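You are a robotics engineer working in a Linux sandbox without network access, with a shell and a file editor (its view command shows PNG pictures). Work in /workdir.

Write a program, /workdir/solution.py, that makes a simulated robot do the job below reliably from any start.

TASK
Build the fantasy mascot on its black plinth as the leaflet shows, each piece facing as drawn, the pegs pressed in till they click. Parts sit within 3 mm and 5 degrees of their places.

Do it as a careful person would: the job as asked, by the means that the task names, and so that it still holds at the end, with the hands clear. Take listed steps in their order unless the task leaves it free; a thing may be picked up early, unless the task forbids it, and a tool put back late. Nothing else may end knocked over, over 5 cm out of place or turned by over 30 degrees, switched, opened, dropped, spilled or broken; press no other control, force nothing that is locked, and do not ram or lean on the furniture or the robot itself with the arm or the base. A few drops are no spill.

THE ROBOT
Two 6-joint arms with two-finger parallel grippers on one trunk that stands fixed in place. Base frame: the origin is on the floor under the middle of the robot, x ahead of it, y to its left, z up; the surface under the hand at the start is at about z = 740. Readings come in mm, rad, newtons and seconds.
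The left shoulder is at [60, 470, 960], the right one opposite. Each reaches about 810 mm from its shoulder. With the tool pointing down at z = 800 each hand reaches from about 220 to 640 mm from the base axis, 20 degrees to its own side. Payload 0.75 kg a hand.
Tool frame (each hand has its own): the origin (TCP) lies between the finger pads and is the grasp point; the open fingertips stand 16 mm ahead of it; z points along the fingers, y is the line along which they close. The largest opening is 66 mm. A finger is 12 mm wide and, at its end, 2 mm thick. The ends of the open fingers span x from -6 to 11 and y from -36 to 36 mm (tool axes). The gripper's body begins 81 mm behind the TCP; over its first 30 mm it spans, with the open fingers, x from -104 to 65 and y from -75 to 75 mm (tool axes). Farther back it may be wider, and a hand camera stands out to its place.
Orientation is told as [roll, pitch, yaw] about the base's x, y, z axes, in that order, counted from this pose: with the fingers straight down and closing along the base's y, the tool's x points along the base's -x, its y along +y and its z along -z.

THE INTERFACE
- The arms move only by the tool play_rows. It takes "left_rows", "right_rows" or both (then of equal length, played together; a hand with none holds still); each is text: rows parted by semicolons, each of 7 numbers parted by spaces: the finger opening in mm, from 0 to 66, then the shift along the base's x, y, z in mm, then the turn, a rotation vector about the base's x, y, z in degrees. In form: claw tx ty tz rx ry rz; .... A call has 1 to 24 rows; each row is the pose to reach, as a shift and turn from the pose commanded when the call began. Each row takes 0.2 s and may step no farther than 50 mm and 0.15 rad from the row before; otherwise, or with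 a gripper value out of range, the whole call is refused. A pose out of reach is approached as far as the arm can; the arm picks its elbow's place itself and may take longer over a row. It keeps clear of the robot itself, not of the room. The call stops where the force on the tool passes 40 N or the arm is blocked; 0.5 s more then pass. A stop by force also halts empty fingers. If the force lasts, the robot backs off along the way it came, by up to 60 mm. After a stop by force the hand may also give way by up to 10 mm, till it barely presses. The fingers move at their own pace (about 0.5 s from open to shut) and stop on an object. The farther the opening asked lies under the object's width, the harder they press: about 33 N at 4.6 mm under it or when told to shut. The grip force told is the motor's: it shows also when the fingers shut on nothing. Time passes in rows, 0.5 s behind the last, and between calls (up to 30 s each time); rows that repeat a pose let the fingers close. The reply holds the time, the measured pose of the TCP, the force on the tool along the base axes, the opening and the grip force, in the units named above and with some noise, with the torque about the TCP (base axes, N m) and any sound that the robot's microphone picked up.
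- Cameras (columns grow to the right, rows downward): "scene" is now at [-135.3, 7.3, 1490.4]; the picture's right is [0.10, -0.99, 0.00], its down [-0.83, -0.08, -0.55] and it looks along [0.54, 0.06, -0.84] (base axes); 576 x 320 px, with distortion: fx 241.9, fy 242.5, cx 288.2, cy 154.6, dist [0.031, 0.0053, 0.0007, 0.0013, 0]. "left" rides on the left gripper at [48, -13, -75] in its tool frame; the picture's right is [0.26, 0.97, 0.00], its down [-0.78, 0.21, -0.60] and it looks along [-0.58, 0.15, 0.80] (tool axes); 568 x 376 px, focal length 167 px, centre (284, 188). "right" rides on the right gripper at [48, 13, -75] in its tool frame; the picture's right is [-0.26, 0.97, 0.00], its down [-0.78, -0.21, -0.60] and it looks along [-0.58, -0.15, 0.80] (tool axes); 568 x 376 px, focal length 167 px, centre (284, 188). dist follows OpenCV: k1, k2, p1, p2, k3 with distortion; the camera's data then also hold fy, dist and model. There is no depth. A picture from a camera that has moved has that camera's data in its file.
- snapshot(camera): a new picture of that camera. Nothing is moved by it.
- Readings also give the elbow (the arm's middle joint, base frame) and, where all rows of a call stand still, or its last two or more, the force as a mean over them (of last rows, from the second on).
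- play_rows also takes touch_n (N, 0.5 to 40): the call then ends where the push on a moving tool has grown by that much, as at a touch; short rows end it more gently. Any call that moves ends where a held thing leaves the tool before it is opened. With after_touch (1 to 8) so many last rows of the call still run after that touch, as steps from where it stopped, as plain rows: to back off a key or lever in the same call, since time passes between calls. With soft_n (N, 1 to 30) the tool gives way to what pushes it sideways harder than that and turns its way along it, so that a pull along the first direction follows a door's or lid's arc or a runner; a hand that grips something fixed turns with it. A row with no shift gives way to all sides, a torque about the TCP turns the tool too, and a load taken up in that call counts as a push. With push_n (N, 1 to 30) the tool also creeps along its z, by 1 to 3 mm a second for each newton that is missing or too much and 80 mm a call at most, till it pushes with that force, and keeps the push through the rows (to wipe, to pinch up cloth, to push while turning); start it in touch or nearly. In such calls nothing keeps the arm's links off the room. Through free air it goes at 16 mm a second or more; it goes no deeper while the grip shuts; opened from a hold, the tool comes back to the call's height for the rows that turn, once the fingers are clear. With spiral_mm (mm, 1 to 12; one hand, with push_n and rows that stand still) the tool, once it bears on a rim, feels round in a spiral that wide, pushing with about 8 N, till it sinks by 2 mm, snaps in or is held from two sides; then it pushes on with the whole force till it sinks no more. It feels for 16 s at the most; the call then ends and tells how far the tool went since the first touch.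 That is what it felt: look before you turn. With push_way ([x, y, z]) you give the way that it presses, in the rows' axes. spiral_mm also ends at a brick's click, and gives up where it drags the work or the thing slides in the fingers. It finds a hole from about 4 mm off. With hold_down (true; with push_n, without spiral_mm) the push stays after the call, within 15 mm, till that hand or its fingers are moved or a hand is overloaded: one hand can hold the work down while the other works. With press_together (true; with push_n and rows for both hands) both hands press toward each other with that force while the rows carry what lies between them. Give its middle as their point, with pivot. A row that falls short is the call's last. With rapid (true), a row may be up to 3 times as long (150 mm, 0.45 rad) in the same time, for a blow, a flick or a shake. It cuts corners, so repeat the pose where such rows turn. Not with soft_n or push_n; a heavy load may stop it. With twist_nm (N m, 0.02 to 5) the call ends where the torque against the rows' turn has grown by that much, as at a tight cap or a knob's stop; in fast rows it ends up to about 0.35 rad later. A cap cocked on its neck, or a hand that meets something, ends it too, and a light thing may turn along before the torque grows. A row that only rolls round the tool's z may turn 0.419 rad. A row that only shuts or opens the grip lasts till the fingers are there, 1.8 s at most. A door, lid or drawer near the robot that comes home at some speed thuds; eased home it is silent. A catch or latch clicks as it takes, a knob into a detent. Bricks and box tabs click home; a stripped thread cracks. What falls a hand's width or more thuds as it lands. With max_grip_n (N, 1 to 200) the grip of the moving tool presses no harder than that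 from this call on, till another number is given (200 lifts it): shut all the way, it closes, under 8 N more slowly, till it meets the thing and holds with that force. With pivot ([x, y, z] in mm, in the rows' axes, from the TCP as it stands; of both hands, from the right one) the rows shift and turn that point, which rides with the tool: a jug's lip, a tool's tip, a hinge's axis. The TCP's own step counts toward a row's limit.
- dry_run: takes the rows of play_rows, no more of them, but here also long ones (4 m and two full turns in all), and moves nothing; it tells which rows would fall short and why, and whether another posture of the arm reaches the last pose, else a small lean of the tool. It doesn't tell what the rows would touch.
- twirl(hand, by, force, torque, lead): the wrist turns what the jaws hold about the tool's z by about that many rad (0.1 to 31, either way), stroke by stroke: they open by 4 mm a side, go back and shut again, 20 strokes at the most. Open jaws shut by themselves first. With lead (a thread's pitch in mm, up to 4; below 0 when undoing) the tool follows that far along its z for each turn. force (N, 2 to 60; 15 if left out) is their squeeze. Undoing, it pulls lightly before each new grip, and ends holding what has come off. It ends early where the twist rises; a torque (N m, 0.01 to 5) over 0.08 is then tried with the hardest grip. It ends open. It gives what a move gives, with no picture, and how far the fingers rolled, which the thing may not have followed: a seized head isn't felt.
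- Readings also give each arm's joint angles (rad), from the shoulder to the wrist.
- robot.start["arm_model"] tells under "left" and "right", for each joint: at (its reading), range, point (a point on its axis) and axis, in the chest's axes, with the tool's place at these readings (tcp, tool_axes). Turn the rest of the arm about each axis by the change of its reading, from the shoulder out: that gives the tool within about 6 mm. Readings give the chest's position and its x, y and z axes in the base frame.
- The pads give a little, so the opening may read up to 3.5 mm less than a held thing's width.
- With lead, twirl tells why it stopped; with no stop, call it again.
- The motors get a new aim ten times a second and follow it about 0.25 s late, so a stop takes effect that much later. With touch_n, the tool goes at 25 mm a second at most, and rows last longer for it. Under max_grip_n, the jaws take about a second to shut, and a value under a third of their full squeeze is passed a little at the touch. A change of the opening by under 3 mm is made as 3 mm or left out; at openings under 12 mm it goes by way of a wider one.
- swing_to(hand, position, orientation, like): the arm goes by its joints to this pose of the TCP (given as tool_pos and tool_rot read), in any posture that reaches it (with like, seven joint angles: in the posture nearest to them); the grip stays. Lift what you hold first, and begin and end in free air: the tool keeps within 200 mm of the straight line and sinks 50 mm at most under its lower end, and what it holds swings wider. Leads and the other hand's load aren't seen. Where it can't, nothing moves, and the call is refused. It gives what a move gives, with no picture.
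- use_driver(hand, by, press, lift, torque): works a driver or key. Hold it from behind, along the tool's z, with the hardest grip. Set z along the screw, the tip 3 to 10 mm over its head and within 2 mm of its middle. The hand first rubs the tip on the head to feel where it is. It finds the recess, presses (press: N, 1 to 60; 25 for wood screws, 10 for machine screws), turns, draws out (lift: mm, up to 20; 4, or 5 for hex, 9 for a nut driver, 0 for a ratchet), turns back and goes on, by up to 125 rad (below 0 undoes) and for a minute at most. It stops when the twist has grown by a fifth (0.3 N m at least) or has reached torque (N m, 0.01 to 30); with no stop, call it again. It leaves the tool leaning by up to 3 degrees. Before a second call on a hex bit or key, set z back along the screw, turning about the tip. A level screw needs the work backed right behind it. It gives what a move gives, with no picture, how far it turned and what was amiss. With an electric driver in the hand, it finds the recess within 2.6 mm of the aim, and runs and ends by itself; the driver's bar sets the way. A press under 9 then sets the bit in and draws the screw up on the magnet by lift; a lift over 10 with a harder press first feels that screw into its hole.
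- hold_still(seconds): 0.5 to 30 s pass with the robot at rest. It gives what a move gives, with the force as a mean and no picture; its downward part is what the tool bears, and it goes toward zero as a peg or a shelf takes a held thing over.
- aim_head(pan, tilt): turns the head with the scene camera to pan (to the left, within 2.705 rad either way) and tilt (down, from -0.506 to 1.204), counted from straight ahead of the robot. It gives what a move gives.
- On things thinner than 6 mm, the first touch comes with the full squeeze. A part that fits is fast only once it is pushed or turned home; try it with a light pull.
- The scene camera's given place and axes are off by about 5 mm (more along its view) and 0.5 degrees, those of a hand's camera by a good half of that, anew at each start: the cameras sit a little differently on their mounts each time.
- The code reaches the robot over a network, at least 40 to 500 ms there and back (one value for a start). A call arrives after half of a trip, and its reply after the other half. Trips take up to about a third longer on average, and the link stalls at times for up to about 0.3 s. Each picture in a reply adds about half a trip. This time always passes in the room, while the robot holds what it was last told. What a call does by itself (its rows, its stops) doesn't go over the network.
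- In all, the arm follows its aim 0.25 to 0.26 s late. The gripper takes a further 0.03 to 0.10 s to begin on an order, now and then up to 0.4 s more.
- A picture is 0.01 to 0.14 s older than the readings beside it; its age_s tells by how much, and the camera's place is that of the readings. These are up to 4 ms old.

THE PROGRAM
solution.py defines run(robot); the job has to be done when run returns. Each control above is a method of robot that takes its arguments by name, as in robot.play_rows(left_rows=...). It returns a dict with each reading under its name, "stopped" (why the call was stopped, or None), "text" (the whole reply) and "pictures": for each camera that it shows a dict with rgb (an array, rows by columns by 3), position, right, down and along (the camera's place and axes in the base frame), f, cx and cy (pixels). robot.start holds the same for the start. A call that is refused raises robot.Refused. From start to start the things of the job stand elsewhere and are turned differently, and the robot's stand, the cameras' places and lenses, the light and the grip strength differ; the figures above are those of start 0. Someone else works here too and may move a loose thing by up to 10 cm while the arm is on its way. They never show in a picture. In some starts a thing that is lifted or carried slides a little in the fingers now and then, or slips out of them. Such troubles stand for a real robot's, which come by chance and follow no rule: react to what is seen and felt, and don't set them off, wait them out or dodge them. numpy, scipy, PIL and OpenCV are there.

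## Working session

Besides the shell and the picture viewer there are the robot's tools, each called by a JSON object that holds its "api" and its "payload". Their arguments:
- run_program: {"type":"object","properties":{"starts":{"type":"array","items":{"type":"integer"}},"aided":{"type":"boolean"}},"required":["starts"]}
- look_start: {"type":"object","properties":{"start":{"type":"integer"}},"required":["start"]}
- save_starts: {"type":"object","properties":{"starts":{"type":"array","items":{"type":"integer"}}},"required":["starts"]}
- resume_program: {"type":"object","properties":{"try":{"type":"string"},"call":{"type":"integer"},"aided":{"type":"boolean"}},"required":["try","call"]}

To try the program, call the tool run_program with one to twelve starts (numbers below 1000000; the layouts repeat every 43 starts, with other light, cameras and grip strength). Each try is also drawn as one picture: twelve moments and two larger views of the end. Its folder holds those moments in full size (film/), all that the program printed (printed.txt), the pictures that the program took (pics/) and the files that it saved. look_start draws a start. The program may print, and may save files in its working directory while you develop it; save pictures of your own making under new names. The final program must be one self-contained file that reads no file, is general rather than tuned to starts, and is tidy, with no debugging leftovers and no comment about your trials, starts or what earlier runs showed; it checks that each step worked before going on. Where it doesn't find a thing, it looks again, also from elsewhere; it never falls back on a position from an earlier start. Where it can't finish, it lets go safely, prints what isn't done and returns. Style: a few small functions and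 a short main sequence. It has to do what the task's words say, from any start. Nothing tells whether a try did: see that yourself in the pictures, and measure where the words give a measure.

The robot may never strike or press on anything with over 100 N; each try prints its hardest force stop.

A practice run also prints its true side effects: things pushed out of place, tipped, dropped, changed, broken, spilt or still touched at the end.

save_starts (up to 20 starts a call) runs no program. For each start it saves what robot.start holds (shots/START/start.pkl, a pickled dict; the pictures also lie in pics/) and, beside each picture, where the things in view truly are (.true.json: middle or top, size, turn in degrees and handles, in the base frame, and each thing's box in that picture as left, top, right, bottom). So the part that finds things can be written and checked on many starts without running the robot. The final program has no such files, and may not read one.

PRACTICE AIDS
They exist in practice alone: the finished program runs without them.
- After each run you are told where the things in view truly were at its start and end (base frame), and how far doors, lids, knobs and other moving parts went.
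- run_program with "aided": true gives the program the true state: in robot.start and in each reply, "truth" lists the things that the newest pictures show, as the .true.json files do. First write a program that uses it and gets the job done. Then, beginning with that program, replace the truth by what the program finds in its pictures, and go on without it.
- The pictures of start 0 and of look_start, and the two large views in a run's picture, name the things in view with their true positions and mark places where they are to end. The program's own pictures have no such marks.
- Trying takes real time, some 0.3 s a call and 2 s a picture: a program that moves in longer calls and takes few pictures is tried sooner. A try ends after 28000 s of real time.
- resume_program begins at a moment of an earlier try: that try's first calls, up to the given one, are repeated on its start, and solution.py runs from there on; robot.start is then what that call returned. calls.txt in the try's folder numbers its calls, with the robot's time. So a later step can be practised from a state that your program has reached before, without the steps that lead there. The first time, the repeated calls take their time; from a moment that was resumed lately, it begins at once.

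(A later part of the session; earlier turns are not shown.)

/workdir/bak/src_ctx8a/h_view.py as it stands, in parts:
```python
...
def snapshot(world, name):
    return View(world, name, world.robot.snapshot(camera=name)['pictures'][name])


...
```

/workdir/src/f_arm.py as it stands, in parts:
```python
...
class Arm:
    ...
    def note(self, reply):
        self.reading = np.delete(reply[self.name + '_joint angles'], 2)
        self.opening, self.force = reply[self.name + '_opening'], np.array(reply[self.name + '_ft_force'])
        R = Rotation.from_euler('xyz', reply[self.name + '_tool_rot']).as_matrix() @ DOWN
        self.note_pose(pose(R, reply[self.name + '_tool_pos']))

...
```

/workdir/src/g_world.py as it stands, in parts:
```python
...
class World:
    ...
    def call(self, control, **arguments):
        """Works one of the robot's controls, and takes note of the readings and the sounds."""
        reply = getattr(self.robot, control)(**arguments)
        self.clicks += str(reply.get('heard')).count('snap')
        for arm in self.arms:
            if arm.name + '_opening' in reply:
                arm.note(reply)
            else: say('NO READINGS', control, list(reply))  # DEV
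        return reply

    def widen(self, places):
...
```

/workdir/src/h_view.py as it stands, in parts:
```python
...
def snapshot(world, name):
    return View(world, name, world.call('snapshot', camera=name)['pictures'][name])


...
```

```bash
cd /workdir && grep -E "FOUND|PLAN|PRESSED|SEAT|TEXT|CUT|TROUBLE|ANEW|POKE|NO READ|DRAW" runs/036_start19/say.txt | cut -c1-230
```

```text
[6 0] NO READINGS snapshot ['stopped', 'text', 'taken', 'pictures']
[6 0] NO READINGS snapshot ['stopped', 'text', 'taken', 'pictures']
[14 1] NO READINGS snapshot ['stopped', 'text', 'taken', 'pictures']
[14 1] NO READINGS snapshot ['stopped', 'text', 'taken', 'pictures']
[17 2] NO READINGS snapshot ['stopped', 'text', 'taken', 'pictures']
[17 2] NO READINGS snapshot ['stopped', 'text', 'taken', 'pictures']
[26 2] NO READINGS snapshot ['stopped', 'text', 'taken', 'pictures']
[26 2] NO READINGS snapshot ['stopped', 'text', 'taken', 'pictures']
[29 2] NO READINGS snapshot ['stopped', 'text', 'taken', 'pictures']
[29 2] NO READINGS snapshot ['stopped', 'text', 'taken', 'pictures']
[32 2] NO READINGS snapshot ['stopped', 'text', 'taken', 'pictures']
[32 2] NO READINGS snapshot ['stopped', 'text', 'taken', 'pictures']
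[35 3] NO READINGS snapshot ['stopped', 'text', 'taken', 'pictures']
[35 3] NO READINGS snapshot ['stopped', 'text', 'taken', 'pictures']
[38 3] NO READINGS snapshot ['stopped', 'text', 'taken', 'pictures']
[38 3] NO READINGS snapshot ['stopped', 'text', 'taken', 'pictures']
[47 3] NO READINGS snapshot ['stopped', 'text', 'taken', 'pictures']
[47 3] NO READINGS snapshot ['stopped', 'text', 'taken', 'pictures']
[50 3] NO READINGS snapshot ['stopped', 'text', 'taken', 'pictures']
[50 3] NO READINGS snapshot ['stopped', 'text', 'taken', 'pictures']
[58 4] NO READINGS snapshot ['stopped', 'text', 'taken', 'pictures']
[58 4] NO READINGS snapshot ['stopped', 'text', 'taken', 'pictures']
[61 4] NO READINGS snapshot ['stopped', 'text', 'taken', 'pictures']
[61 4] NO READINGS snapshot ['stopped', 'text', 'taken', 'pictures']
[64 4] NO READINGS snapshot ['stopped', 'text', 'taken', 'pictures']
[64 4] NO READINGS snapshot ['stopped', 'text', 'taken', 'pictures']
[68 5] NO READINGS snapshot ['stopped', 'text', 'taken', 'pictures']
[68 5] NO READINGS snapshot ['stopped', 'text', 'taken', 'pictures']
[70 5] NO READINGS snapshot ['stopped', 'text', 'taken', 'pictures']
[70 5] NO READINGS snapshot ['stopped', 'text', 'taken', 'pictures']
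[78 6] NO READINGS snapshot ['stopped', 'text', 'taken', 'pictures']
[78 6] NO READINGS snapshot ['stopped', 'text', 'taken', 'pictures']
[78 6] NO READINGS snapshot ['stopped', 'text', 'taken', 'pictures']
[78 6] NO READINGS snapshot ['stopped', 'text', 'taken', 'pictures']
[80 6] NO READINGS snapshot ['stopped', 'text', 'taken', 'pictures']
[80 6] NO READINGS snapshot ['stopped', 'text', 'taken', 'pictures']
[80 6] NO READINGS snapshot ['stopped', 'text', 'taken', 'pictures']
[80 6] NO READINGS snapshot ['stopped', 'text', 'taken', 'pictures']
[82 6] NO READINGS snapshot ['stopped', 'text', 'taken', 'pictures']
[82 6] NO READINGS snapshot ['stopped', 'text', 'taken', 'pictures']
[82 6] NO READINGS snapshot ['stopped', 'text', 'taken', 'pictures']
[82 6] NO READINGS snapshot ['stopped', 'text', 'taken', 'pictures']
[84 6] NO READINGS snapshot ['stopped', 'text', 'taken', 'pictures']
[84 6] NO READINGS snapshot ['stopped', 'text', 'taken', 'pictures']
[84 6] NO READINGS snapshot ['stopped', 'text', 'taken', 'pictures']
[84 6] NO READINGS snapshot ['stopped', 'text', 'taken', 'pictures']
[87 6] NO READINGS snapshot ['stopped', 'text', 'taken', 'pictures']
[87 6] NO READINGS snapshot ['stopped', 'text', 'taken', 'pictures']
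[87 6] NO READINGS snapshot ['stopped', 'text', 'taken', 'pictures']
[87 6] NO READINGS snapshot ['stopped', 'text', 'taken', 'pictures']
[91 6] NO READINGS snapshot ['stopped', 'text', 'taken', 'pictures']
[91 6] NO READINGS snapshot ['stopped', 'text', 'taken', 'pictures']
[91 6] NO READINGS snapshot ['stopped', 'text', 'taken', 'pictures']
[91 6] NO READINGS snapshot ['stopped', 'text', 'taken', 'pictures']
[93 6] NO READINGS snapshot ['stopped', 'text', 'taken', 'pictures']
[93 6] NO READINGS snapshot ['stopped', 'text', 'taken', 'pictures']
[93 6] NO READINGS snapshot ['stopped', 'text', 'taken', 'pictures']
[93 6] NO READINGS snapshot ['stopped', 'text', 'taken', 'pictures']
[95 6] NO READINGS snapshot ['stopped', 'text', 'taken', 'pictures']
[95 6] NO READINGS snapshot ['stopped', 'text', 'taken', 'pictures']
[95 6] NO READINGS snapshot ['stopped', 'text', 'taken', 'pictures']
[95 6] NO READINGS snapshot ['stopped', 'text', 'taken', 'pictures']
[97 6] NO READINGS snapshot ['stopped', 'text', 'taken', 'pictures']
[97 6] NO READINGS snapshot ['stopped', 'text', 'taken', 'pictures']
[97 6] NO READINGS snapshot ['stopped', 'text', 'taken', 'pictures']
[97 6] NO READINGS snapshot ['stopped', 'text', 'taken', 'pictures']
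[100 6] NO READINGS snapshot ['stopped', 'text', 'taken', 'pictures']
[100 6] NO READINGS snapshot ['stopped', 'text', 'taken', 'pictures']
[100 6] NO READINGS snapshot ['stopped', 'text', 'taken', 'pictures']
[100 6] NO READINGS snapshot ['stopped', 'text', 'taken', 'pictures']
[102 6] NO READINGS snapshot ['stopped', 'text', 'taken', 'pictures']
[102 6] NO READINGS snapshot ['stopped', 'text', 'taken', 'pictures']
[102 6] NO READINGS snapshot ['stopped', 'text', 'taken', 'pictures']
[102 6] NO READINGS snapshot ['stopped', 'text', 'taken', 'pictures']
[104 6] NO READINGS snapshot ['stopped', 'text', 'taken', 'pictures']
[104 6] NO READINGS snapshot ['stopped', 'text', 'taken', 'pictures']
[104 6] NO READINGS snapshot ['stopped', 'text', 'taken', 'pictures']
[104 6] NO READINGS snapshot ['stopped', 'text', 'taken', 'pictures']
[106 6] NO READINGS snapshot ['stopped', 'text', 'taken', 'pictures']
[106 6] NO READINGS snapshot ['stopped', 'text', 'taken', 'pictures']
[106 6] NO READINGS snapshot ['stopped', 'text', 'taken', 'pictures']
[106 6] NO READINGS snapshot ['stopped', 'text', 'taken', 'pictures']
[112 8] NO READINGS snapshot ['stopped', 'text', 'taken', 'pictures']
[112 8] NO READINGS snapshot ['stopped', 'text', 'taken', 'pictures']
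[116 10] NO READINGS snapshot ['stopped', 'text', 'taken', 'pictures']
[116 10] NO READINGS snapshot ['stopped', 'text', 'taken', 'pictures']
[119 10] NO READINGS snapshot ['stopped', 'text', 'taken', 'pictures']
[119 10] NO READINGS snapshot ['stopped', 'text', 'taken', 'pictures']
[122 10] NO READINGS snapshot ['stopped', 'text', 'taken', 'pictures']
[122 10] NO READINGS snapshot ['stopped', 'text', 'taken', 'pictures']
[126 11] NO READINGS snapshot ['stopped', 'text', 'taken', 'pictures']
[126 11] NO READINGS snapshot ['stopped', 'text', 'taken', 'pictures']
[128 11] NO READINGS snapshot ['stopped', 'text', 'taken', 'pictures']
[128 11] NO READINGS snapshot ['stopped', 'text', 'taken', 'pictures']
[130 11] NO READINGS snapshot ['stopped', 'text', 'taken', 'pictures']
[130 11] NO READINGS snapshot ['stopped', 'text', 'taken', 'pictures']
[135 13] NO READINGS snapshot ['stopped', 'text', 'taken', 'pictures']
[135 13] NO READINGS snapshot ['stopped', 'text', 'taken', 'pictures']
[138 13] NO READINGS snapshot ['stopped', 'text', 'taken', 'pictures']
[138 13] NO READINGS snapshot ['stopped', 'text', 'taken', 'pictures']
[141 13] NO READINGS snapshot ['stopped', 'text', 'taken', 'pictures']
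[141 13] NO READINGS snapshot ['stopped', 'text', 'taken', 'pictures']
[144 14] NO READINGS snapshot ['stopped', 'text', 'taken', 'pictures']
[144 14] NO READINGS snapshot ['stopped', 'text', 'taken', 'pictures']
[147 14] NO READINGS snapshot ['stopped', 'text', 'taken', 'pictures']
[147 14] NO READINGS snapshot ['stopped', 'text', 'taken', 'pictures']
[150 14] NO READINGS snapshot ['stopped', 'text', 'taken', 'pictures']
[150 14] NO READINGS snapshot ['stopped', 'text', 'taken', 'pictures']
[154 15] NO READINGS snapshot ['stopped', 'text', 'taken', 'pictures']
[154 15] NO READINGS snapshot ['stopped', 'text', 'taken', 'pictures']
[158 16] NO READINGS snapshot ['stopped', 'text', 'taken', 'pictures']
[158 16] NO READINGS snapshot ['stopped', 'text', 'taken', 'pictures']
[161 16] NO READINGS snapshot ['stopped', 'text', 'taken', 'pictures']
[161 16] NO READINGS snapshot ['stopped', 'text', 'taken', 'pictures']
[165 16] NO READINGS snapshot ['stopped', 'text', 'taken', 'pictures']
[165 16] NO READINGS snapshot ['stopped', 'text', 'taken', 'pictures']
[168 17] NO READINGS snapshot ['stopped', 'text', 'taken', 'pictures']
[168 17] NO READINGS snapshot ['stopped', 'text', 'taken', 'pictures']
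[171 17] NO READINGS snapshot ['stopped', 'text', 'taken', 'pictures']
[171 17] NO READINGS snapshot ['stopped', 'text', 'taken', 'pictures']
[175 17] NO READINGS snapshot ['stopped', 'text', 'taken', 'pictures']
[175 17] NO READINGS snapshot ['stopped', 'text', 'taken', 'pictures']
[177 17] NO READINGS snapshot ['stopped', 'text', 'taken', 'pictures']
[177 17] NO READINGS snapshot ['stopped', 'text', 'taken', 'pictures']
[179 17] NO READINGS snapshot ['stopped', 'text', 'taken', 'pictures']
[179 17] NO READINGS snapshot ['stopped', 'text', 'taken', 'pictures']
[182 18] NO READINGS snapshot ['stopped', 'text', 'taken', 'pictures']
[182 18] NO READINGS snapshot ['stopped', 'text', 'taken', 'pictures']
[185 19] NO READINGS snapshot ['stopped', 'text', 'taken', 'pictures']
[185 19] NO READINGS snapshot ['stopped', 'text', 'taken', 'pictures']
[188 19] NO READINGS snapshot ['stopped', 'text', 'taken', 'pictures']
[188 19] NO READINGS snapshot ['stopped', 'text', 'taken', 'pictures']
[192 20] NO READINGS snapshot ['stopped', 'text', 'taken', 'pictures']
[192 20] NO READINGS snapshot ['stopped', 'text', 'taken', 'pictures']
[196 22] NO READINGS snapshot ['stopped', 'text', 'taken', 'pictures']
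[196 22] NO READINGS snapshot ['stopped', 'text', 'taken', 'pictures']
[200 22] NO READINGS snapshot ['stopped', 'text', 'taken', 'pictures']
[200 22] NO READINGS snapshot ['stopped', 'text', 'taken', 'pictures']
[203 22] NO READINGS snapshot ['stopped', 'text', 'taken', 'pictures']
[203 22] NO READINGS snapshot ['stopped', 'text', 'taken', 'pictures']
[207 23] NO READINGS snapshot ['stopped', 'text', 'taken', 'pictures']
[207 23] NO READINGS snapshot ['stopped', 'text', 'taken', 'pictures']
[210 24] NO READINGS snapshot ['stopped', 'text', 'taken', 'pictures']
[210 24] NO READINGS snapshot ['stopped', 'text', 'taken', 'pictures']
[213 25] NO READINGS snapshot ['stopped', 'text', 'taken', 'pictures']
[213 25] NO READINGS snapshot ['stopped', 'text', 'taken', 'pictures']
[216 25] NO READINGS snapshot ['stopped', 'text', 'taken', 'pictures']
[216 25] NO READINGS snapshot ['stopped', 'text', 'taken', 'pictures']
[218 25] NO READINGS snapshot ['stopped', 'text', 'taken', 'pictures']
[218 25] NO READINGS snapshot ['stopped', 'text', 'taken', 'pictures']
[223 26] NO READINGS snapshot ['stopped', 'text', 'taken', 'pictures']
[223 26] NO READINGS snapshot ['stopped', 'text', 'taken', 'pictures']
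[226 27] NO READINGS snapshot ['stopped', 'text', 'taken', 'pictures']
[226 27] NO READINGS snapshot ['stopped', 'text', 'taken', 'pictures']
[229 27] NO READINGS snapshot ['stopped', 'text', 'taken', 'pictures']
[229 27] NO READINGS snapshot ['stopped', 'text', 'taken', 'pictures']
[234 28] NO READINGS snapshot ['stopped', 'text', 'taken', 'pictures']
[234 28] NO READINGS snapshot ['stopped', 'text', 'taken', 'pictures']
[238 28] NO READINGS snapshot ['stopped', 'text', 'taken', 'pictures']
[238 28] NO READINGS snapshot ['stopped', 'text', 'taken', 'pictures']
[242 29] NO READINGS snapshot ['stopped', 'text', 'taken', 'pictures']
[242 29] NO READINGS snapshot ['stopped', 'text', 'taken', 'pictures']
[245 30] NO READINGS snapshot ['stopped', 'text', 'taken', 'pictures']
[245 30] NO READINGS snapshot ['stopped', 'text', 'taken', 'pictures']
[247 30] NO READINGS snapshot ['stopped', 'text', 'taken', 'pictures']
[247 30] NO READINGS snapshot ['stopped', 'text', 'taken', 'pictures']
[249 30] NO READINGS snapshot ['stopped', 'text', 'taken', 'pictures']
[249 30] NO READINGS snapshot ['stopped', 'text', 'taken', 'pictures']
[253 31] NO READINGS snapshot ['stopped', 'text', 'taken', 'pictures']
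[253 31] NO READINGS snapshot ['stopped', 'text', 'taken', 'pictures']
[256 32] NO READINGS snapshot ['stopped', 'text', 'taken', 'pictures']
[256 32] NO READINGS snapshot ['stopped', 'text', 'taken', 'pictures']
[256 32] FOUND 20 [[ 243.889 -466.013]
[256 37] PLAN front leg (-44, 17, 0) left 0 cost 2.5 at [-0.  0. 51.] z [-0.   -0.97 -0.26] y [ 1. -0. -0.] w 23 p 24 wedge -0.09 front leg [415.4 401.7 745.9] yaw 101 tilt 89 low 736.7
[266 37] NO READINGS snapshot ['stopped', 'text', 'taken', 'pictures']
[266 37] NO READINGS snapshot ['stopped', 'text', 'taken', 'pictures']
[276 37] NO READINGS snapshot ['stopped', 'text', 'taken', 'pictures']
[276 37] NO READINGS snapshot ['stopped', 'text', 'taken', 'pictures']
[282 37] NO READINGS snapshot ['stopped', 'text', 'taken', 'pictures']
[282 37] NO READINGS snapshot ['stopped', 'text', 'taken', 'pictures']
[287 38] NO READINGS snapshot ['stopped', 'text', 'taken', 'pictures']
[287 38] NO READINGS snapshot ['stopped', 'text', 'taken', 'pictures']
[300 41] NO READINGS snapshot ['stopped', 'text', 'taken', 'pictures']
[300 41] NO READINGS snapshot ['stopped', 'text', 'taken', 'pictures']
[310 42] NO READINGS snapshot ['stopped', 'text', 'taken', 'pictures']
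[310 42] NO READINGS snapshot ['stopped', 'text', 'taken', 'pictures']
[310 42] NO READINGS snapshot ['stopped', 'text', 'taken', 'pictures']
[310 42] NO READINGS snapshot ['stopped', 'text', 'taken', 'pictures']
[317 43]   PRESSED 16.0 of 16 [ 0.2 -0.1 -0.2] [ 3.4 -3.  12.9] 0.0 0
[322 43] NO READINGS snapshot ['stopped', 'text', 'taken', 'pictures']
[322 43] NO READINGS snapshot ['stopped', 'text', 'taken', 'pictures']
[322 43] NO READINGS snapshot ['stopped', 'text', 'taken', 'pictures']
[322 43] NO READINGS snapshot ['stopped', 'text', 'taken', 'pictures']
[322 44] SEAT front leg clicks 0 True [ 0.3 -0.3  0.8] mm [ 0.3 -0.2 -1. ] deg [-43.7  16.7   0.8] to plinth [-43.7  16.7   0.8] mm [ 0.3 -0.2 -1. ] deg
[322 45]   ANEW left cost 0.9 at [ 1. -0. 21.] z [-0.01  0.   -1.  ] y [ 0.71  0.71 -0.01] w 16 p 23 wedge 0.61
[338 46] NO READINGS snapshot ['stopped', 'text', 'taken', 'pictures']
[338 46] NO READINGS snapshot ['stopped', 'text', 'taken', 'pictures']
[338 47] TROUBLE 204 the front leg is not where it was ['fill', 'press_again', 'press_anew', 'come_to']
[347 47] NO READINGS snapshot ['stopped', 'text', 'taken', 'pictures']
[347 47] NO READINGS snapshot ['stopped', 'text', 'taken', 'pictures']
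[351 47] NO READINGS snapshot ['stopped', 'text', 'taken', 'pictures']
[351 47] NO READINGS snapshot ['stopped', 'text', 'taken', 'pictures']
[354 47] NO READINGS snapshot ['stopped', 'text', 'taken', 'pictures']
[354 47] NO READINGS snapshot ['stopped', 'text', 'taken', 'pictures']
[354 48] SEAT front leg clicks 0 True [-0.1  0.2  1.4] mm [-0.  1. -1.] deg [-44.1  17.2   1.4] to plinth [-44.1  17.2   1.4] mm [-0.  1. -1.] deg
[354 49]   ANEW left cost 1.5 at [ 3.  1. 22.] z [ 0.65  0.18 -0.74] y [ 0.26 -0.97 -0.01] w 15 p 20 wedge 0.29
[364 49] NO READINGS snapshot ['stopped', 'text', 'taken', 'pictures']
[364 49] NO READINGS snapshot ['stopped', 'text', 'taken', 'pictures']
[364 49] TROUBLE 215 the front leg is not where it was ['fill', 'press_again', 'press_anew', 'come_to']
< truncated lines 210-418 >
...n', 'pictures']
[1040 209] NO READINGS snapshot ['stopped', 'text', 'taken', 'pictures']
[1040 209] NO READINGS snapshot ['stopped', 'text', 'taken', 'pictures']
[1040 209] NO READINGS snapshot ['stopped', 'text', 'taken', 'pictures']
[1042 209] NO READINGS snapshot ['stopped', 'text', 'taken', 'pictures']
[1042 209] NO READINGS snapshot ['stopped', 'text', 'taken', 'pictures']
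[1042 209] NO READINGS snapshot ['stopped', 'text', 'taken', 'pictures']
[1042 209] NO READINGS snapshot ['stopped', 'text', 'taken', 'pictures']
[1044 209] NO READINGS snapshot ['stopped', 'text', 'taken', 'pictures']
[1044 209] NO READINGS snapshot ['stopped', 'text', 'taken', 'pictures']
[1044 209] NO READINGS snapshot ['stopped', 'text', 'taken', 'pictures']
[1044 209] NO READINGS snapshot ['stopped', 'text', 'taken', 'pictures']
[1047 209] NO READINGS snapshot ['stopped', 'text', 'taken', 'pictures']
[1047 209] NO READINGS snapshot ['stopped', 'text', 'taken', 'pictures']
[1047 209] NO READINGS snapshot ['stopped', 'text', 'taken', 'pictures']
[1047 209] NO READINGS snapshot ['stopped', 'text', 'taken', 'pictures']
[1051 210] NO READINGS snapshot ['stopped', 'text', 'taken', 'pictures']
[1051 210] NO READINGS snapshot ['stopped', 'text', 'taken', 'pictures']
[1054 211] NO READINGS snapshot ['stopped', 'text', 'taken', 'pictures']
[1054 211] NO READINGS snapshot ['stopped', 'text', 'taken', 'pictures']
[1054 214] PLAN body (0.5, 0, 87.1) left 0 cost 8.3 at [-51.   1.   1.] z [-0.08 -0.26 -0.96] y [-0.02  0.97 -0.26] w 58 p 60 wedge 0.03 body [261.  139.4 769.1] yaw -89 tilt 0 low 735.2
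[1063 214] NO READINGS snapshot ['stopped', 'text', 'taken', 'pictures']
[1063 214] NO READINGS snapshot ['stopped', 'text', 'taken', 'pictures']
[1075 214] NO READINGS snapshot ['stopped', 'text', 'taken', 'pictures']
[1075 214] NO READINGS snapshot ['stopped', 'text', 'taken', 'pictures']
[1084 223] TROUBLE 545 there is no free way ['fill', 'place', 'insert', 'travel', 'free_way']
[1096 227]    TEXT 548 play_rows ['stopped in row 6 (left hand): the held thing left the tool; the commanded pose is now the measured one']
[1096 227] CUT ['stopped in row 6 (left hand): the held thing left the tool; the commanded pose is now the measured one']
[1104 228] NO READINGS snapshot ['stopped', 'text', 'taken', 'pictures']
[1104 228] NO READINGS snapshot ['stopped', 'text', 'taken', 'pictures']
[1108 228] NO READINGS snapshot ['stopped', 'text', 'taken', 'pictures']
[1108 228] NO READINGS snapshot ['stopped', 'text', 'taken', 'pictures']
[1111 229] NO READINGS snapshot ['stopped', 'text', 'taken', 'pictures']
[1111 229] NO READINGS snapshot ['stopped', 'text', 'taken', 'pictures']
[1114 231] NO READINGS snapshot ['stopped', 'text', 'taken', 'pictures']
[1114 231] NO READINGS snapshot ['stopped', 'text', 'taken', 'pictures']
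[1117 231] NO READINGS snapshot ['stopped', 'text', 'taken', 'pictures']
[1117 231] NO READINGS snapshot ['stopped', 'text', 'taken', 'pictures']
[1118 231] NO READINGS snapshot ['stopped', 'text', 'taken', 'pictures']
[1118 231] NO READINGS snapshot ['stopped', 'text', 'taken', 'pictures']
[1121 232] NO READINGS snapshot ['stopped', 'text', 'taken', 'pictures']
[1121 232] NO READINGS snapshot ['stopped', 'text', 'taken', 'pictures']
[1124 232] NO READINGS snapshot ['stopped', 'text', 'taken', 'pictures']
[1124 232] NO READINGS snapshot ['stopped', 'text', 'taken', 'pictures']
[1127 232] NO READINGS snapshot ['stopped', 'text', 'taken', 'pictures']
[1127 232] NO READINGS snapshot ['stopped', 'text', 'taken', 'pictures']
[1130 233] NO READINGS snapshot ['stopped', 'text', 'taken', 'pictures']
[1130 233] NO READINGS snapshot ['stopped', 'text', 'taken', 'pictures']
[1132 233] NO READINGS snapshot ['stopped', 'text', 'taken', 'pictures']
[1132 233] NO READINGS snapshot ['stopped', 'text', 'taken', 'pictures']
[1134 233] NO READINGS snapshot ['stopped', 'text', 'taken', 'pictures']
[1134 233] NO READINGS snapshot ['stopped', 'text', 'taken', 'pictures']
[1137 234] NO READINGS snapshot ['stopped', 'text', 'taken', 'pictures']
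[1137 234] NO READINGS snapshot ['stopped', 'text', 'taken', 'pictures']
[1140 234] NO READINGS snapshot ['stopped', 'text', 'taken', 'pictures']
[1140 234] NO READINGS snapshot ['stopped', 'text', 'taken', 'pictures']
[1142 234] NO READINGS snapshot ['stopped', 'text', 'taken', 'pictures']
[1142 234] NO READINGS snapshot ['stopped', 'text', 'taken', 'pictures']
[1142 236] PLAN body (0.5, 0, 87.1) left 1 cost 6.2 at [35. -0. -8.] z [-0.34 -0.   -0.94] y [-0.  1. -0.] w 57 p 58 wedge -0.13 body [267.  -18.4 769.2] yaw 41 tilt 0 low 735.4
[1147 236] NO READINGS snapshot ['stopped', 'text', 'taken', 'pictures']
[1147 236] NO READINGS snapshot ['stopped', 'text', 'taken', 'pictures']
[1159 238] NO READINGS snapshot ['stopped', 'text', 'taken', 'pictures']
[1159 238] NO READINGS snapshot ['stopped', 'text', 'taken', 'pictures']
[1172 243] NO READINGS snapshot ['stopped', 'text', 'taken', 'pictures']
[1172 243] NO READINGS snapshot ['stopped', 'text', 'taken', 'pictures']
[1172 243] NO READINGS snapshot ['stopped', 'text', 'taken', 'pictures']
[1172 243] NO READINGS snapshot ['stopped', 'text', 'taken', 'pictures']
[1186 244] NO READINGS snapshot ['stopped', 'text', 'taken', 'pictures']
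[1186 244] NO READINGS snapshot ['stopped', 'text', 'taken', 'pictures']
[1186 244] NO READINGS snapshot ['stopped', 'text', 'taken', 'pictures']
[1186 244] NO READINGS snapshot ['stopped', 'text', 'taken', 'pictures']
[1205 251] NO READINGS snapshot ['stopped', 'text', 'taken', 'pictures']
[1205 251] NO READINGS snapshot ['stopped', 'text', 'taken', 'pictures']
[1211 252] NO READINGS snapshot ['stopped', 'text', 'taken', 'pictures']
[1211 252] NO READINGS snapshot ['stopped', 'text', 'taken', 'pictures']
[1220 253] NO READINGS snapshot ['stopped', 'text', 'taken', 'pictures']
[1220 253] NO READINGS snapshot ['stopped', 'text', 'taken', 'pictures']
[1250 275] NO READINGS snapshot ['stopped', 'text', 'taken', 'pictures']
[1250 275] NO READINGS snapshot ['stopped', 'text', 'taken', 'pictures']
[1288 306] NO READINGS snapshot ['stopped', 'text', 'taken', 'pictures']
[1288 306] NO READINGS snapshot ['stopped', 'text', 'taken', 'pictures']
[1288 340] TROUBLE 617 the body or its seat is not to be seen ['fill', 'place', 'insert', 'sight_joint']
[1339 342] NO READINGS snapshot ['stopped', 'text', 'taken', 'pictures']
[1339 342] NO READINGS snapshot ['stopped', 'text', 'taken', 'pictures']
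[1344 342] NO READINGS snapshot ['stopped', 'text', 'taken', 'pictures']
[1344 342] NO READINGS snapshot ['stopped', 'text', 'taken', 'pictures']
[1347 343] NO READINGS snapshot ['stopped', 'text', 'taken', 'pictures']
[1347 343] NO READINGS snapshot ['stopped', 'text', 'taken', 'pictures']
[1347 370] PLAN body (0.5, 0, 87.1) right 0 cost 4.2 at [-4. -0.  2.] z [ 0.74 -0.   -0.67] y [-0.  1. -0.] w 58 p 58 wedge -0.01 body [ 566.8 -104.4  771.5] yaw -8 tilt 0 low 737.9
[1382 371] NO READINGS snapshot ['stopped', 'text', 'taken', 'pictures']
[1382 371] NO READINGS snapshot ['stopped', 'text', 'taken', 'pictures']
[1399 376] NO READINGS snapshot ['stopped', 'text', 'taken', 'pictures']
[1399 376] NO READINGS snapshot ['stopped', 'text', 'taken', 'pictures']
[1411 385] NO READINGS snapshot ['stopped', 'text', 'taken', 'pictures']
[1411 385] NO READINGS snapshot ['stopped', 'text', 'taken', 'pictures']
[1416 386] NO READINGS snapshot ['stopped', 'text', 'taken', 'pictures']
[1416 386] NO READINGS snapshot ['stopped', 'text', 'taken', 'pictures']
[1419 386] NO READINGS snapshot ['stopped', 'text', 'taken', 'pictures']
[1419 386] NO READINGS snapshot ['stopped', 'text', 'taken', 'pictures']
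[1444 409] NO READINGS snapshot ['stopped', 'text', 'taken', 'pictures']
[1444 409] NO READINGS snapshot ['stopped', 'text', 'taken', 'pictures']
[1478 442] NO READINGS snapshot ['stopped', 'text', 'taken', 'pictures']
[1478 442] NO READINGS snapshot ['stopped', 'text', 'taken', 'pictures']
[1478 480] TROUBLE 651 the body or its seat is not to be seen ['fill', 'place', 'insert', 'sight_joint']
[1538 482] NO READINGS snapshot ['stopped', 'text', 'taken', 'pictures']
[1538 482] NO READINGS snapshot ['stopped', 'text', 'taken', 'pictures']
[1542 482] NO READINGS snapshot ['stopped', 'text', 'taken', 'pictures']
[1542 482] NO READINGS snapshot ['stopped', 'text', 'taken', 'pictures']
[1546 483] NO READINGS snapshot ['stopped', 'text', 'taken', 'pictures']
[1546 483] NO READINGS snapshot ['stopped', 'text', 'taken', 'pictures']
[1546 511] PLAN body (0.5, 0, 87.1) right 0 cost 5.3 at [-23.   0.   1.] z [ 0.57 -0.   -0.82] y [-0. -1.  0.] w 58 p 58 wedge -0.02 body [ 294.  -106.8  770. ] yaw -177 tilt 0 low 736.3
[1581 512] NO READINGS snapshot ['stopped', 'text', 'taken', 'pictures']
[1581 512] NO READINGS snapshot ['stopped', 'text', 'taken', 'pictures']
[1590 512] NO READINGS snapshot ['stopped', 'text', 'taken', 'pictures']
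[1590 512] NO READINGS snapshot ['stopped', 'text', 'taken', 'pictures']
[1599 514] NO READINGS snapshot ['stopped', 'text', 'taken', 'pictures']
[1599 514] NO READINGS snapshot ['stopped', 'text', 'taken', 'pictures']
[1608 514] NO READINGS snapshot ['stopped', 'text', 'taken', 'pictures']
[1608 514] NO READINGS snapshot ['stopped', 'text', 'taken', 'pictures']
[1616 515] NO READINGS snapshot ['stopped', 'text', 'taken', 'pictures']
[1616 515] NO READINGS snapshot ['stopped', 'text', 'taken', 'pictures']
[1644 532] NO READINGS snapshot ['stopped', 'text', 'taken', 'pictures']
[1644 532] NO READINGS snapshot ['stopped', 'text', 'taken', 'pictures']
[1644 532] NO READINGS snapshot ['stopped', 'text', 'taken', 'pictures']
[1644 532] NO READINGS snapshot ['stopped', 'text', 'taken', 'pictures']
[1654 534]   PRESSED 20.0 of 19 [ 0.8 -0.3  0. ] [ 0.3 -2.9 17.3] 0.0 0
[1658 534] NO READINGS snapshot ['stopped', 'text', 'taken', 'pictures']
[1658 534] NO READINGS snapshot ['stopped', 'text', 'taken', 'pictures']
[1658 534] NO READINGS snapshot ['stopped', 'text', 'taken', 'pictures']
[1658 534] NO READINGS snapshot ['stopped', 'text', 'taken', 'pictures']
[1658 541] SEAT body clicks 0 True [ 0.3  1.2 -0.8] mm [-0.3  0.5  0.5] deg [ 0.8  1.2 86.3] to plinth [ 0.8  1.2 86.3] mm [-0.3  0.5  0.5] deg
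[1658 541]   POKE left (-44, 0) cost 0.0 at [-44.   0.  38.] z [-0.01 -0.08 -1.  ] y [-0.62  0.78 -0.06] w 0 p 0 wedge 0.00
[1702 542]    TEXT 726 play_rows ['stopped in row 2 (left hand): the force on the tool passed its limit at 40 N (the readings are from after the stop); the commanded pose is now the measured one']
[1703 542]   PRESSED 38 of 42 [-1.2  0.1  1.1] [-3.4  5.1 -2.7] 0.0 0
[1706 542] NO READINGS snapshot ['stopped', 'text', 'taken', 'pictures']
[1706 542] NO READINGS snapshot ['stopped', 'text', 'taken', 'pictures']
[1706 542] NO READINGS snapshot ['stopped', 'text', 'taken', 'pictures']
[1706 542] NO READINGS snapshot ['stopped', 'text', 'taken', 'pictures']
[1706 549] SEAT body clicks 0 False [ 1.9  0.  -1.5] mm [-2.3  3.9  0.2] deg [ 2.4  0.  85.6] to plinth [ 2.4  0.  85.6] mm [-2.3  3.9  0.2] deg
[1706 549] TROUBLE 731 the body is not in its seat ['fill']
[1721 549] NO READINGS snapshot ['stopped', 'text', 'taken', 'pictures']
[1721 549] NO READINGS snapshot ['stopped', 'text', 'taken', 'pictures']
[1724 549] NO READINGS snapshot ['stopped', 'text', 'taken', 'pictures']
[1724 549] NO READINGS snapshot ['stopped', 'text', 'taken', 'pictures']
[1728 549] NO READINGS snapshot ['stopped', 'text', 'taken', 'pictures']
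[1728 549] NO READINGS snapshot ['stopped', 'text', 'taken', 'pictures']
[1728 574] PLAN body (0.5, 0, 87.1) left 0 cost 4.8 at [27. -0.  1.] z [ 0.44 -0.   -0.9 ] y [-0.  1. -0.] w 57 p 58 wedge -0.06 body [460.9  17.7 848.2] yaw -2 tilt 5 low 810.2
[1756 574] NO READINGS snapshot ['stopped', 'text', 'taken', 'pictures']
[1756 574] NO READINGS snapshot ['stopped', 'text', 'taken', 'pictures']
[1767 574] NO READINGS snapshot ['stopped', 'text', 'taken', 'pictures']
[1767 574] NO READINGS snapshot ['stopped', 'text', 'taken', 'pictures']
[1773 577] NO READINGS snapshot ['stopped', 'text', 'taken', 'pictures']
[1773 577] NO READINGS snapshot ['stopped', 'text', 'taken', 'pictures']
[1782 578] NO READINGS snapshot ['stopped', 'text', 'taken', 'pictures']
[1782 578] NO READINGS snapshot ['stopped', 'text', 'taken', 'pictures']
[1787 581] NO READINGS snapshot ['stopped', 'text', 'taken', 'pictures']
[1787 581] NO READINGS snapshot ['stopped', 'text', 'taken', 'pictures']
[1809 594] NO READINGS snapshot ['stopped', 'text', 'taken', 'pictures']
[1809 594] NO READINGS snapshot ['stopped', 'text', 'taken', 'pictures']
[1832 614]    TEXT 759 play_rows ["right hand out of reach, approached as far as the arm can: row 13 (row 13: the arm would meet the robot's body; short by 11.0 mm and 0.157 rad)"]
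[1832 614] CUT ["right hand out of reach, approached as far as the arm can: row 13 (row 13: the arm would meet the robot's body; short by 11.0 mm and 0.157 rad)"]
[1833 614] NO READINGS snapshot ['stopped', 'text', 'taken', 'pictures']
[1833 614] NO READINGS snapshot ['stopped', 'text', 'taken', 'pictures']
[1833 636] TROUBLE 761 the body or its seat is not to be seen ['fill', 'place', 'insert', 'sight_joint']
[1876 638] NO READINGS snapshot ['stopped', 'text', 'taken', 'pictures']
[1876 638] NO READINGS snapshot ['stopped', 'text', 'taken', 'pictures']
[1879 638] NO READINGS snapshot ['stopped', 'text', 'taken', 'pictures']
[1879 638] NO READINGS snapshot ['stopped', 'text', 'taken', 'pictures']
[1882 638] NO READINGS snapshot ['stopped', 'text', 'taken', 'pictures']
[1882 638] NO READINGS snapshot ['stopped', 'text', 'taken', 'pictures']
[1882 667] PLAN body (0.5, 0, 87.1) left 0 cost 5.1 at [57. -0. -1.] z [ 0.5  -0.   -0.86] y [-0.  1. -0.] w 55 p 57 wedge -0.03 body [278.3 206.1 771.5] yaw 43 tilt 0 low 737.7
[1914 667] NO READINGS snapshot ['stopped', 'text', 'taken', 'pictures']
[1914 667] NO READINGS snapshot ['stopped', 'text', 'taken', 'pictures']
[1927 673] NO READINGS snapshot ['stopped', 'text', 'taken', 'pictures']
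[1927 673] NO READINGS snapshot ['stopped', 'text', 'taken', 'pictures']
[1933 675]    TEXT 782 play_rows ['stopped in row 13 (left hand): the held thing left the tool; the commanded pose is now the measured one']
[1933 675] CUT ['stopped in row 13 (left hand): the held thing left the tool; the commanded pose is now the measured one']
[1934 675] TROUBLE 783 the body slipped out of the fingers ['fill', 'place', 'insert', 'travel', 'follow', 'check_hold']
[1941 676] NO READINGS snapshot ['stopped', 'text', 'taken', 'pictures']
[1941 676] NO READINGS snapshot ['stopped', 'text', 'taken', 'pictures']
[1944 676] NO READINGS snapshot ['stopped', 'text', 'taken', 'pictures']
[1944 676] NO READINGS snapshot ['stopped', 'text', 'taken', 'pictures']
[1949 677] NO READINGS snapshot ['stopped', 'text', 'taken', 'pictures']
[1949 677] NO READINGS snapshot ['stopped', 'text', 'taken', 'pictures']
```

```bash
cd /workdir && python3 - <<'E'
s=open('src/g_world.py').read()
a=s.index("        for arm in self.arms:\n            if arm.name + '_opening'");b=s.index("        return reply\n",a)
s=s[:a]+"        for arm in self.arms:\n            arm.note(reply)\n"+s[b:]
open('src/g_world.py','w').write(s)
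s=open('src/h_view.py').read().replace("world.call('snapshot', camera=name)","world.robot.snapshot(camera=name)");open('src/h_view.py','w').write(s)
E
for r in runs/036_*; do grep -v "NO READINGS" $r/say.txt > t.txt; mv t.txt $r/say.txt; done
ls runs | head -24 | tr '\n' ' '; cat unw.py | head -30; ls pics | head
```

```text
002_start1 005_start0 006_start0 006_start1 007_start0 008_start0 008_start4 009_start17 009_start8 010_start0 011_start0 011_start17 011_start39 011_start5 012_start0 012_start1 013_start2 014_start0 014_start5 015_start13 015_start17 015_start19 015_start2 015_start23 from mb2 import *
ims=[]
for name in (sys.argv[1:] or NAMES.values()):
    m,insts=fetch(name);u=unwrap(m,[it for it in insts if not it['mir']],200,300);cv2.putText(u,name,(3,14),0,.5,(255,255,255),1);ims.append(np.hstack([u,*overlay(m,insts[0],0,200),overlay(m,insts[-1],5,200)[0]]))
show(grid(ims,2))
```

```bash
cd /workdir; ls; wc -l src/*.py; cp -r src bak/src_ctx9a
```

```text
L
__pycache__
bak
bot.py
collect.py
conv.py
data.py
dev.py
exp.py
export.py
fake.py
kfit.py
kin.py
mb.py
mb2.py
models
ov.py
pics
ref1.py
runs
seed.py
sfm.py
sheet.py
shots
solution.py
src
start0
t.py
t1.py
t2.py
t3.py
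tg.py
tp.py
tru.py
ts.py
unw.py
up.py
v
    87 src/a_geo.py
   117 src/b_parts.py
   138 src/c_model.py
   122 src/d_compare.py
    60 src/e_kin.py
    85 src/f_arm.py
    91 src/g_world.py
   157 src/h_view.py
   158 src/i_find.py
   255 src/k_move.py
    70 src/l_survey.py
   253 src/m_search.py
    88 src/n_grasp.py
   132 src/o_plan.py
   216 src/p_hands.py
   228 src/q_seat.py
   164 src/r_main.py
  2421 total
```

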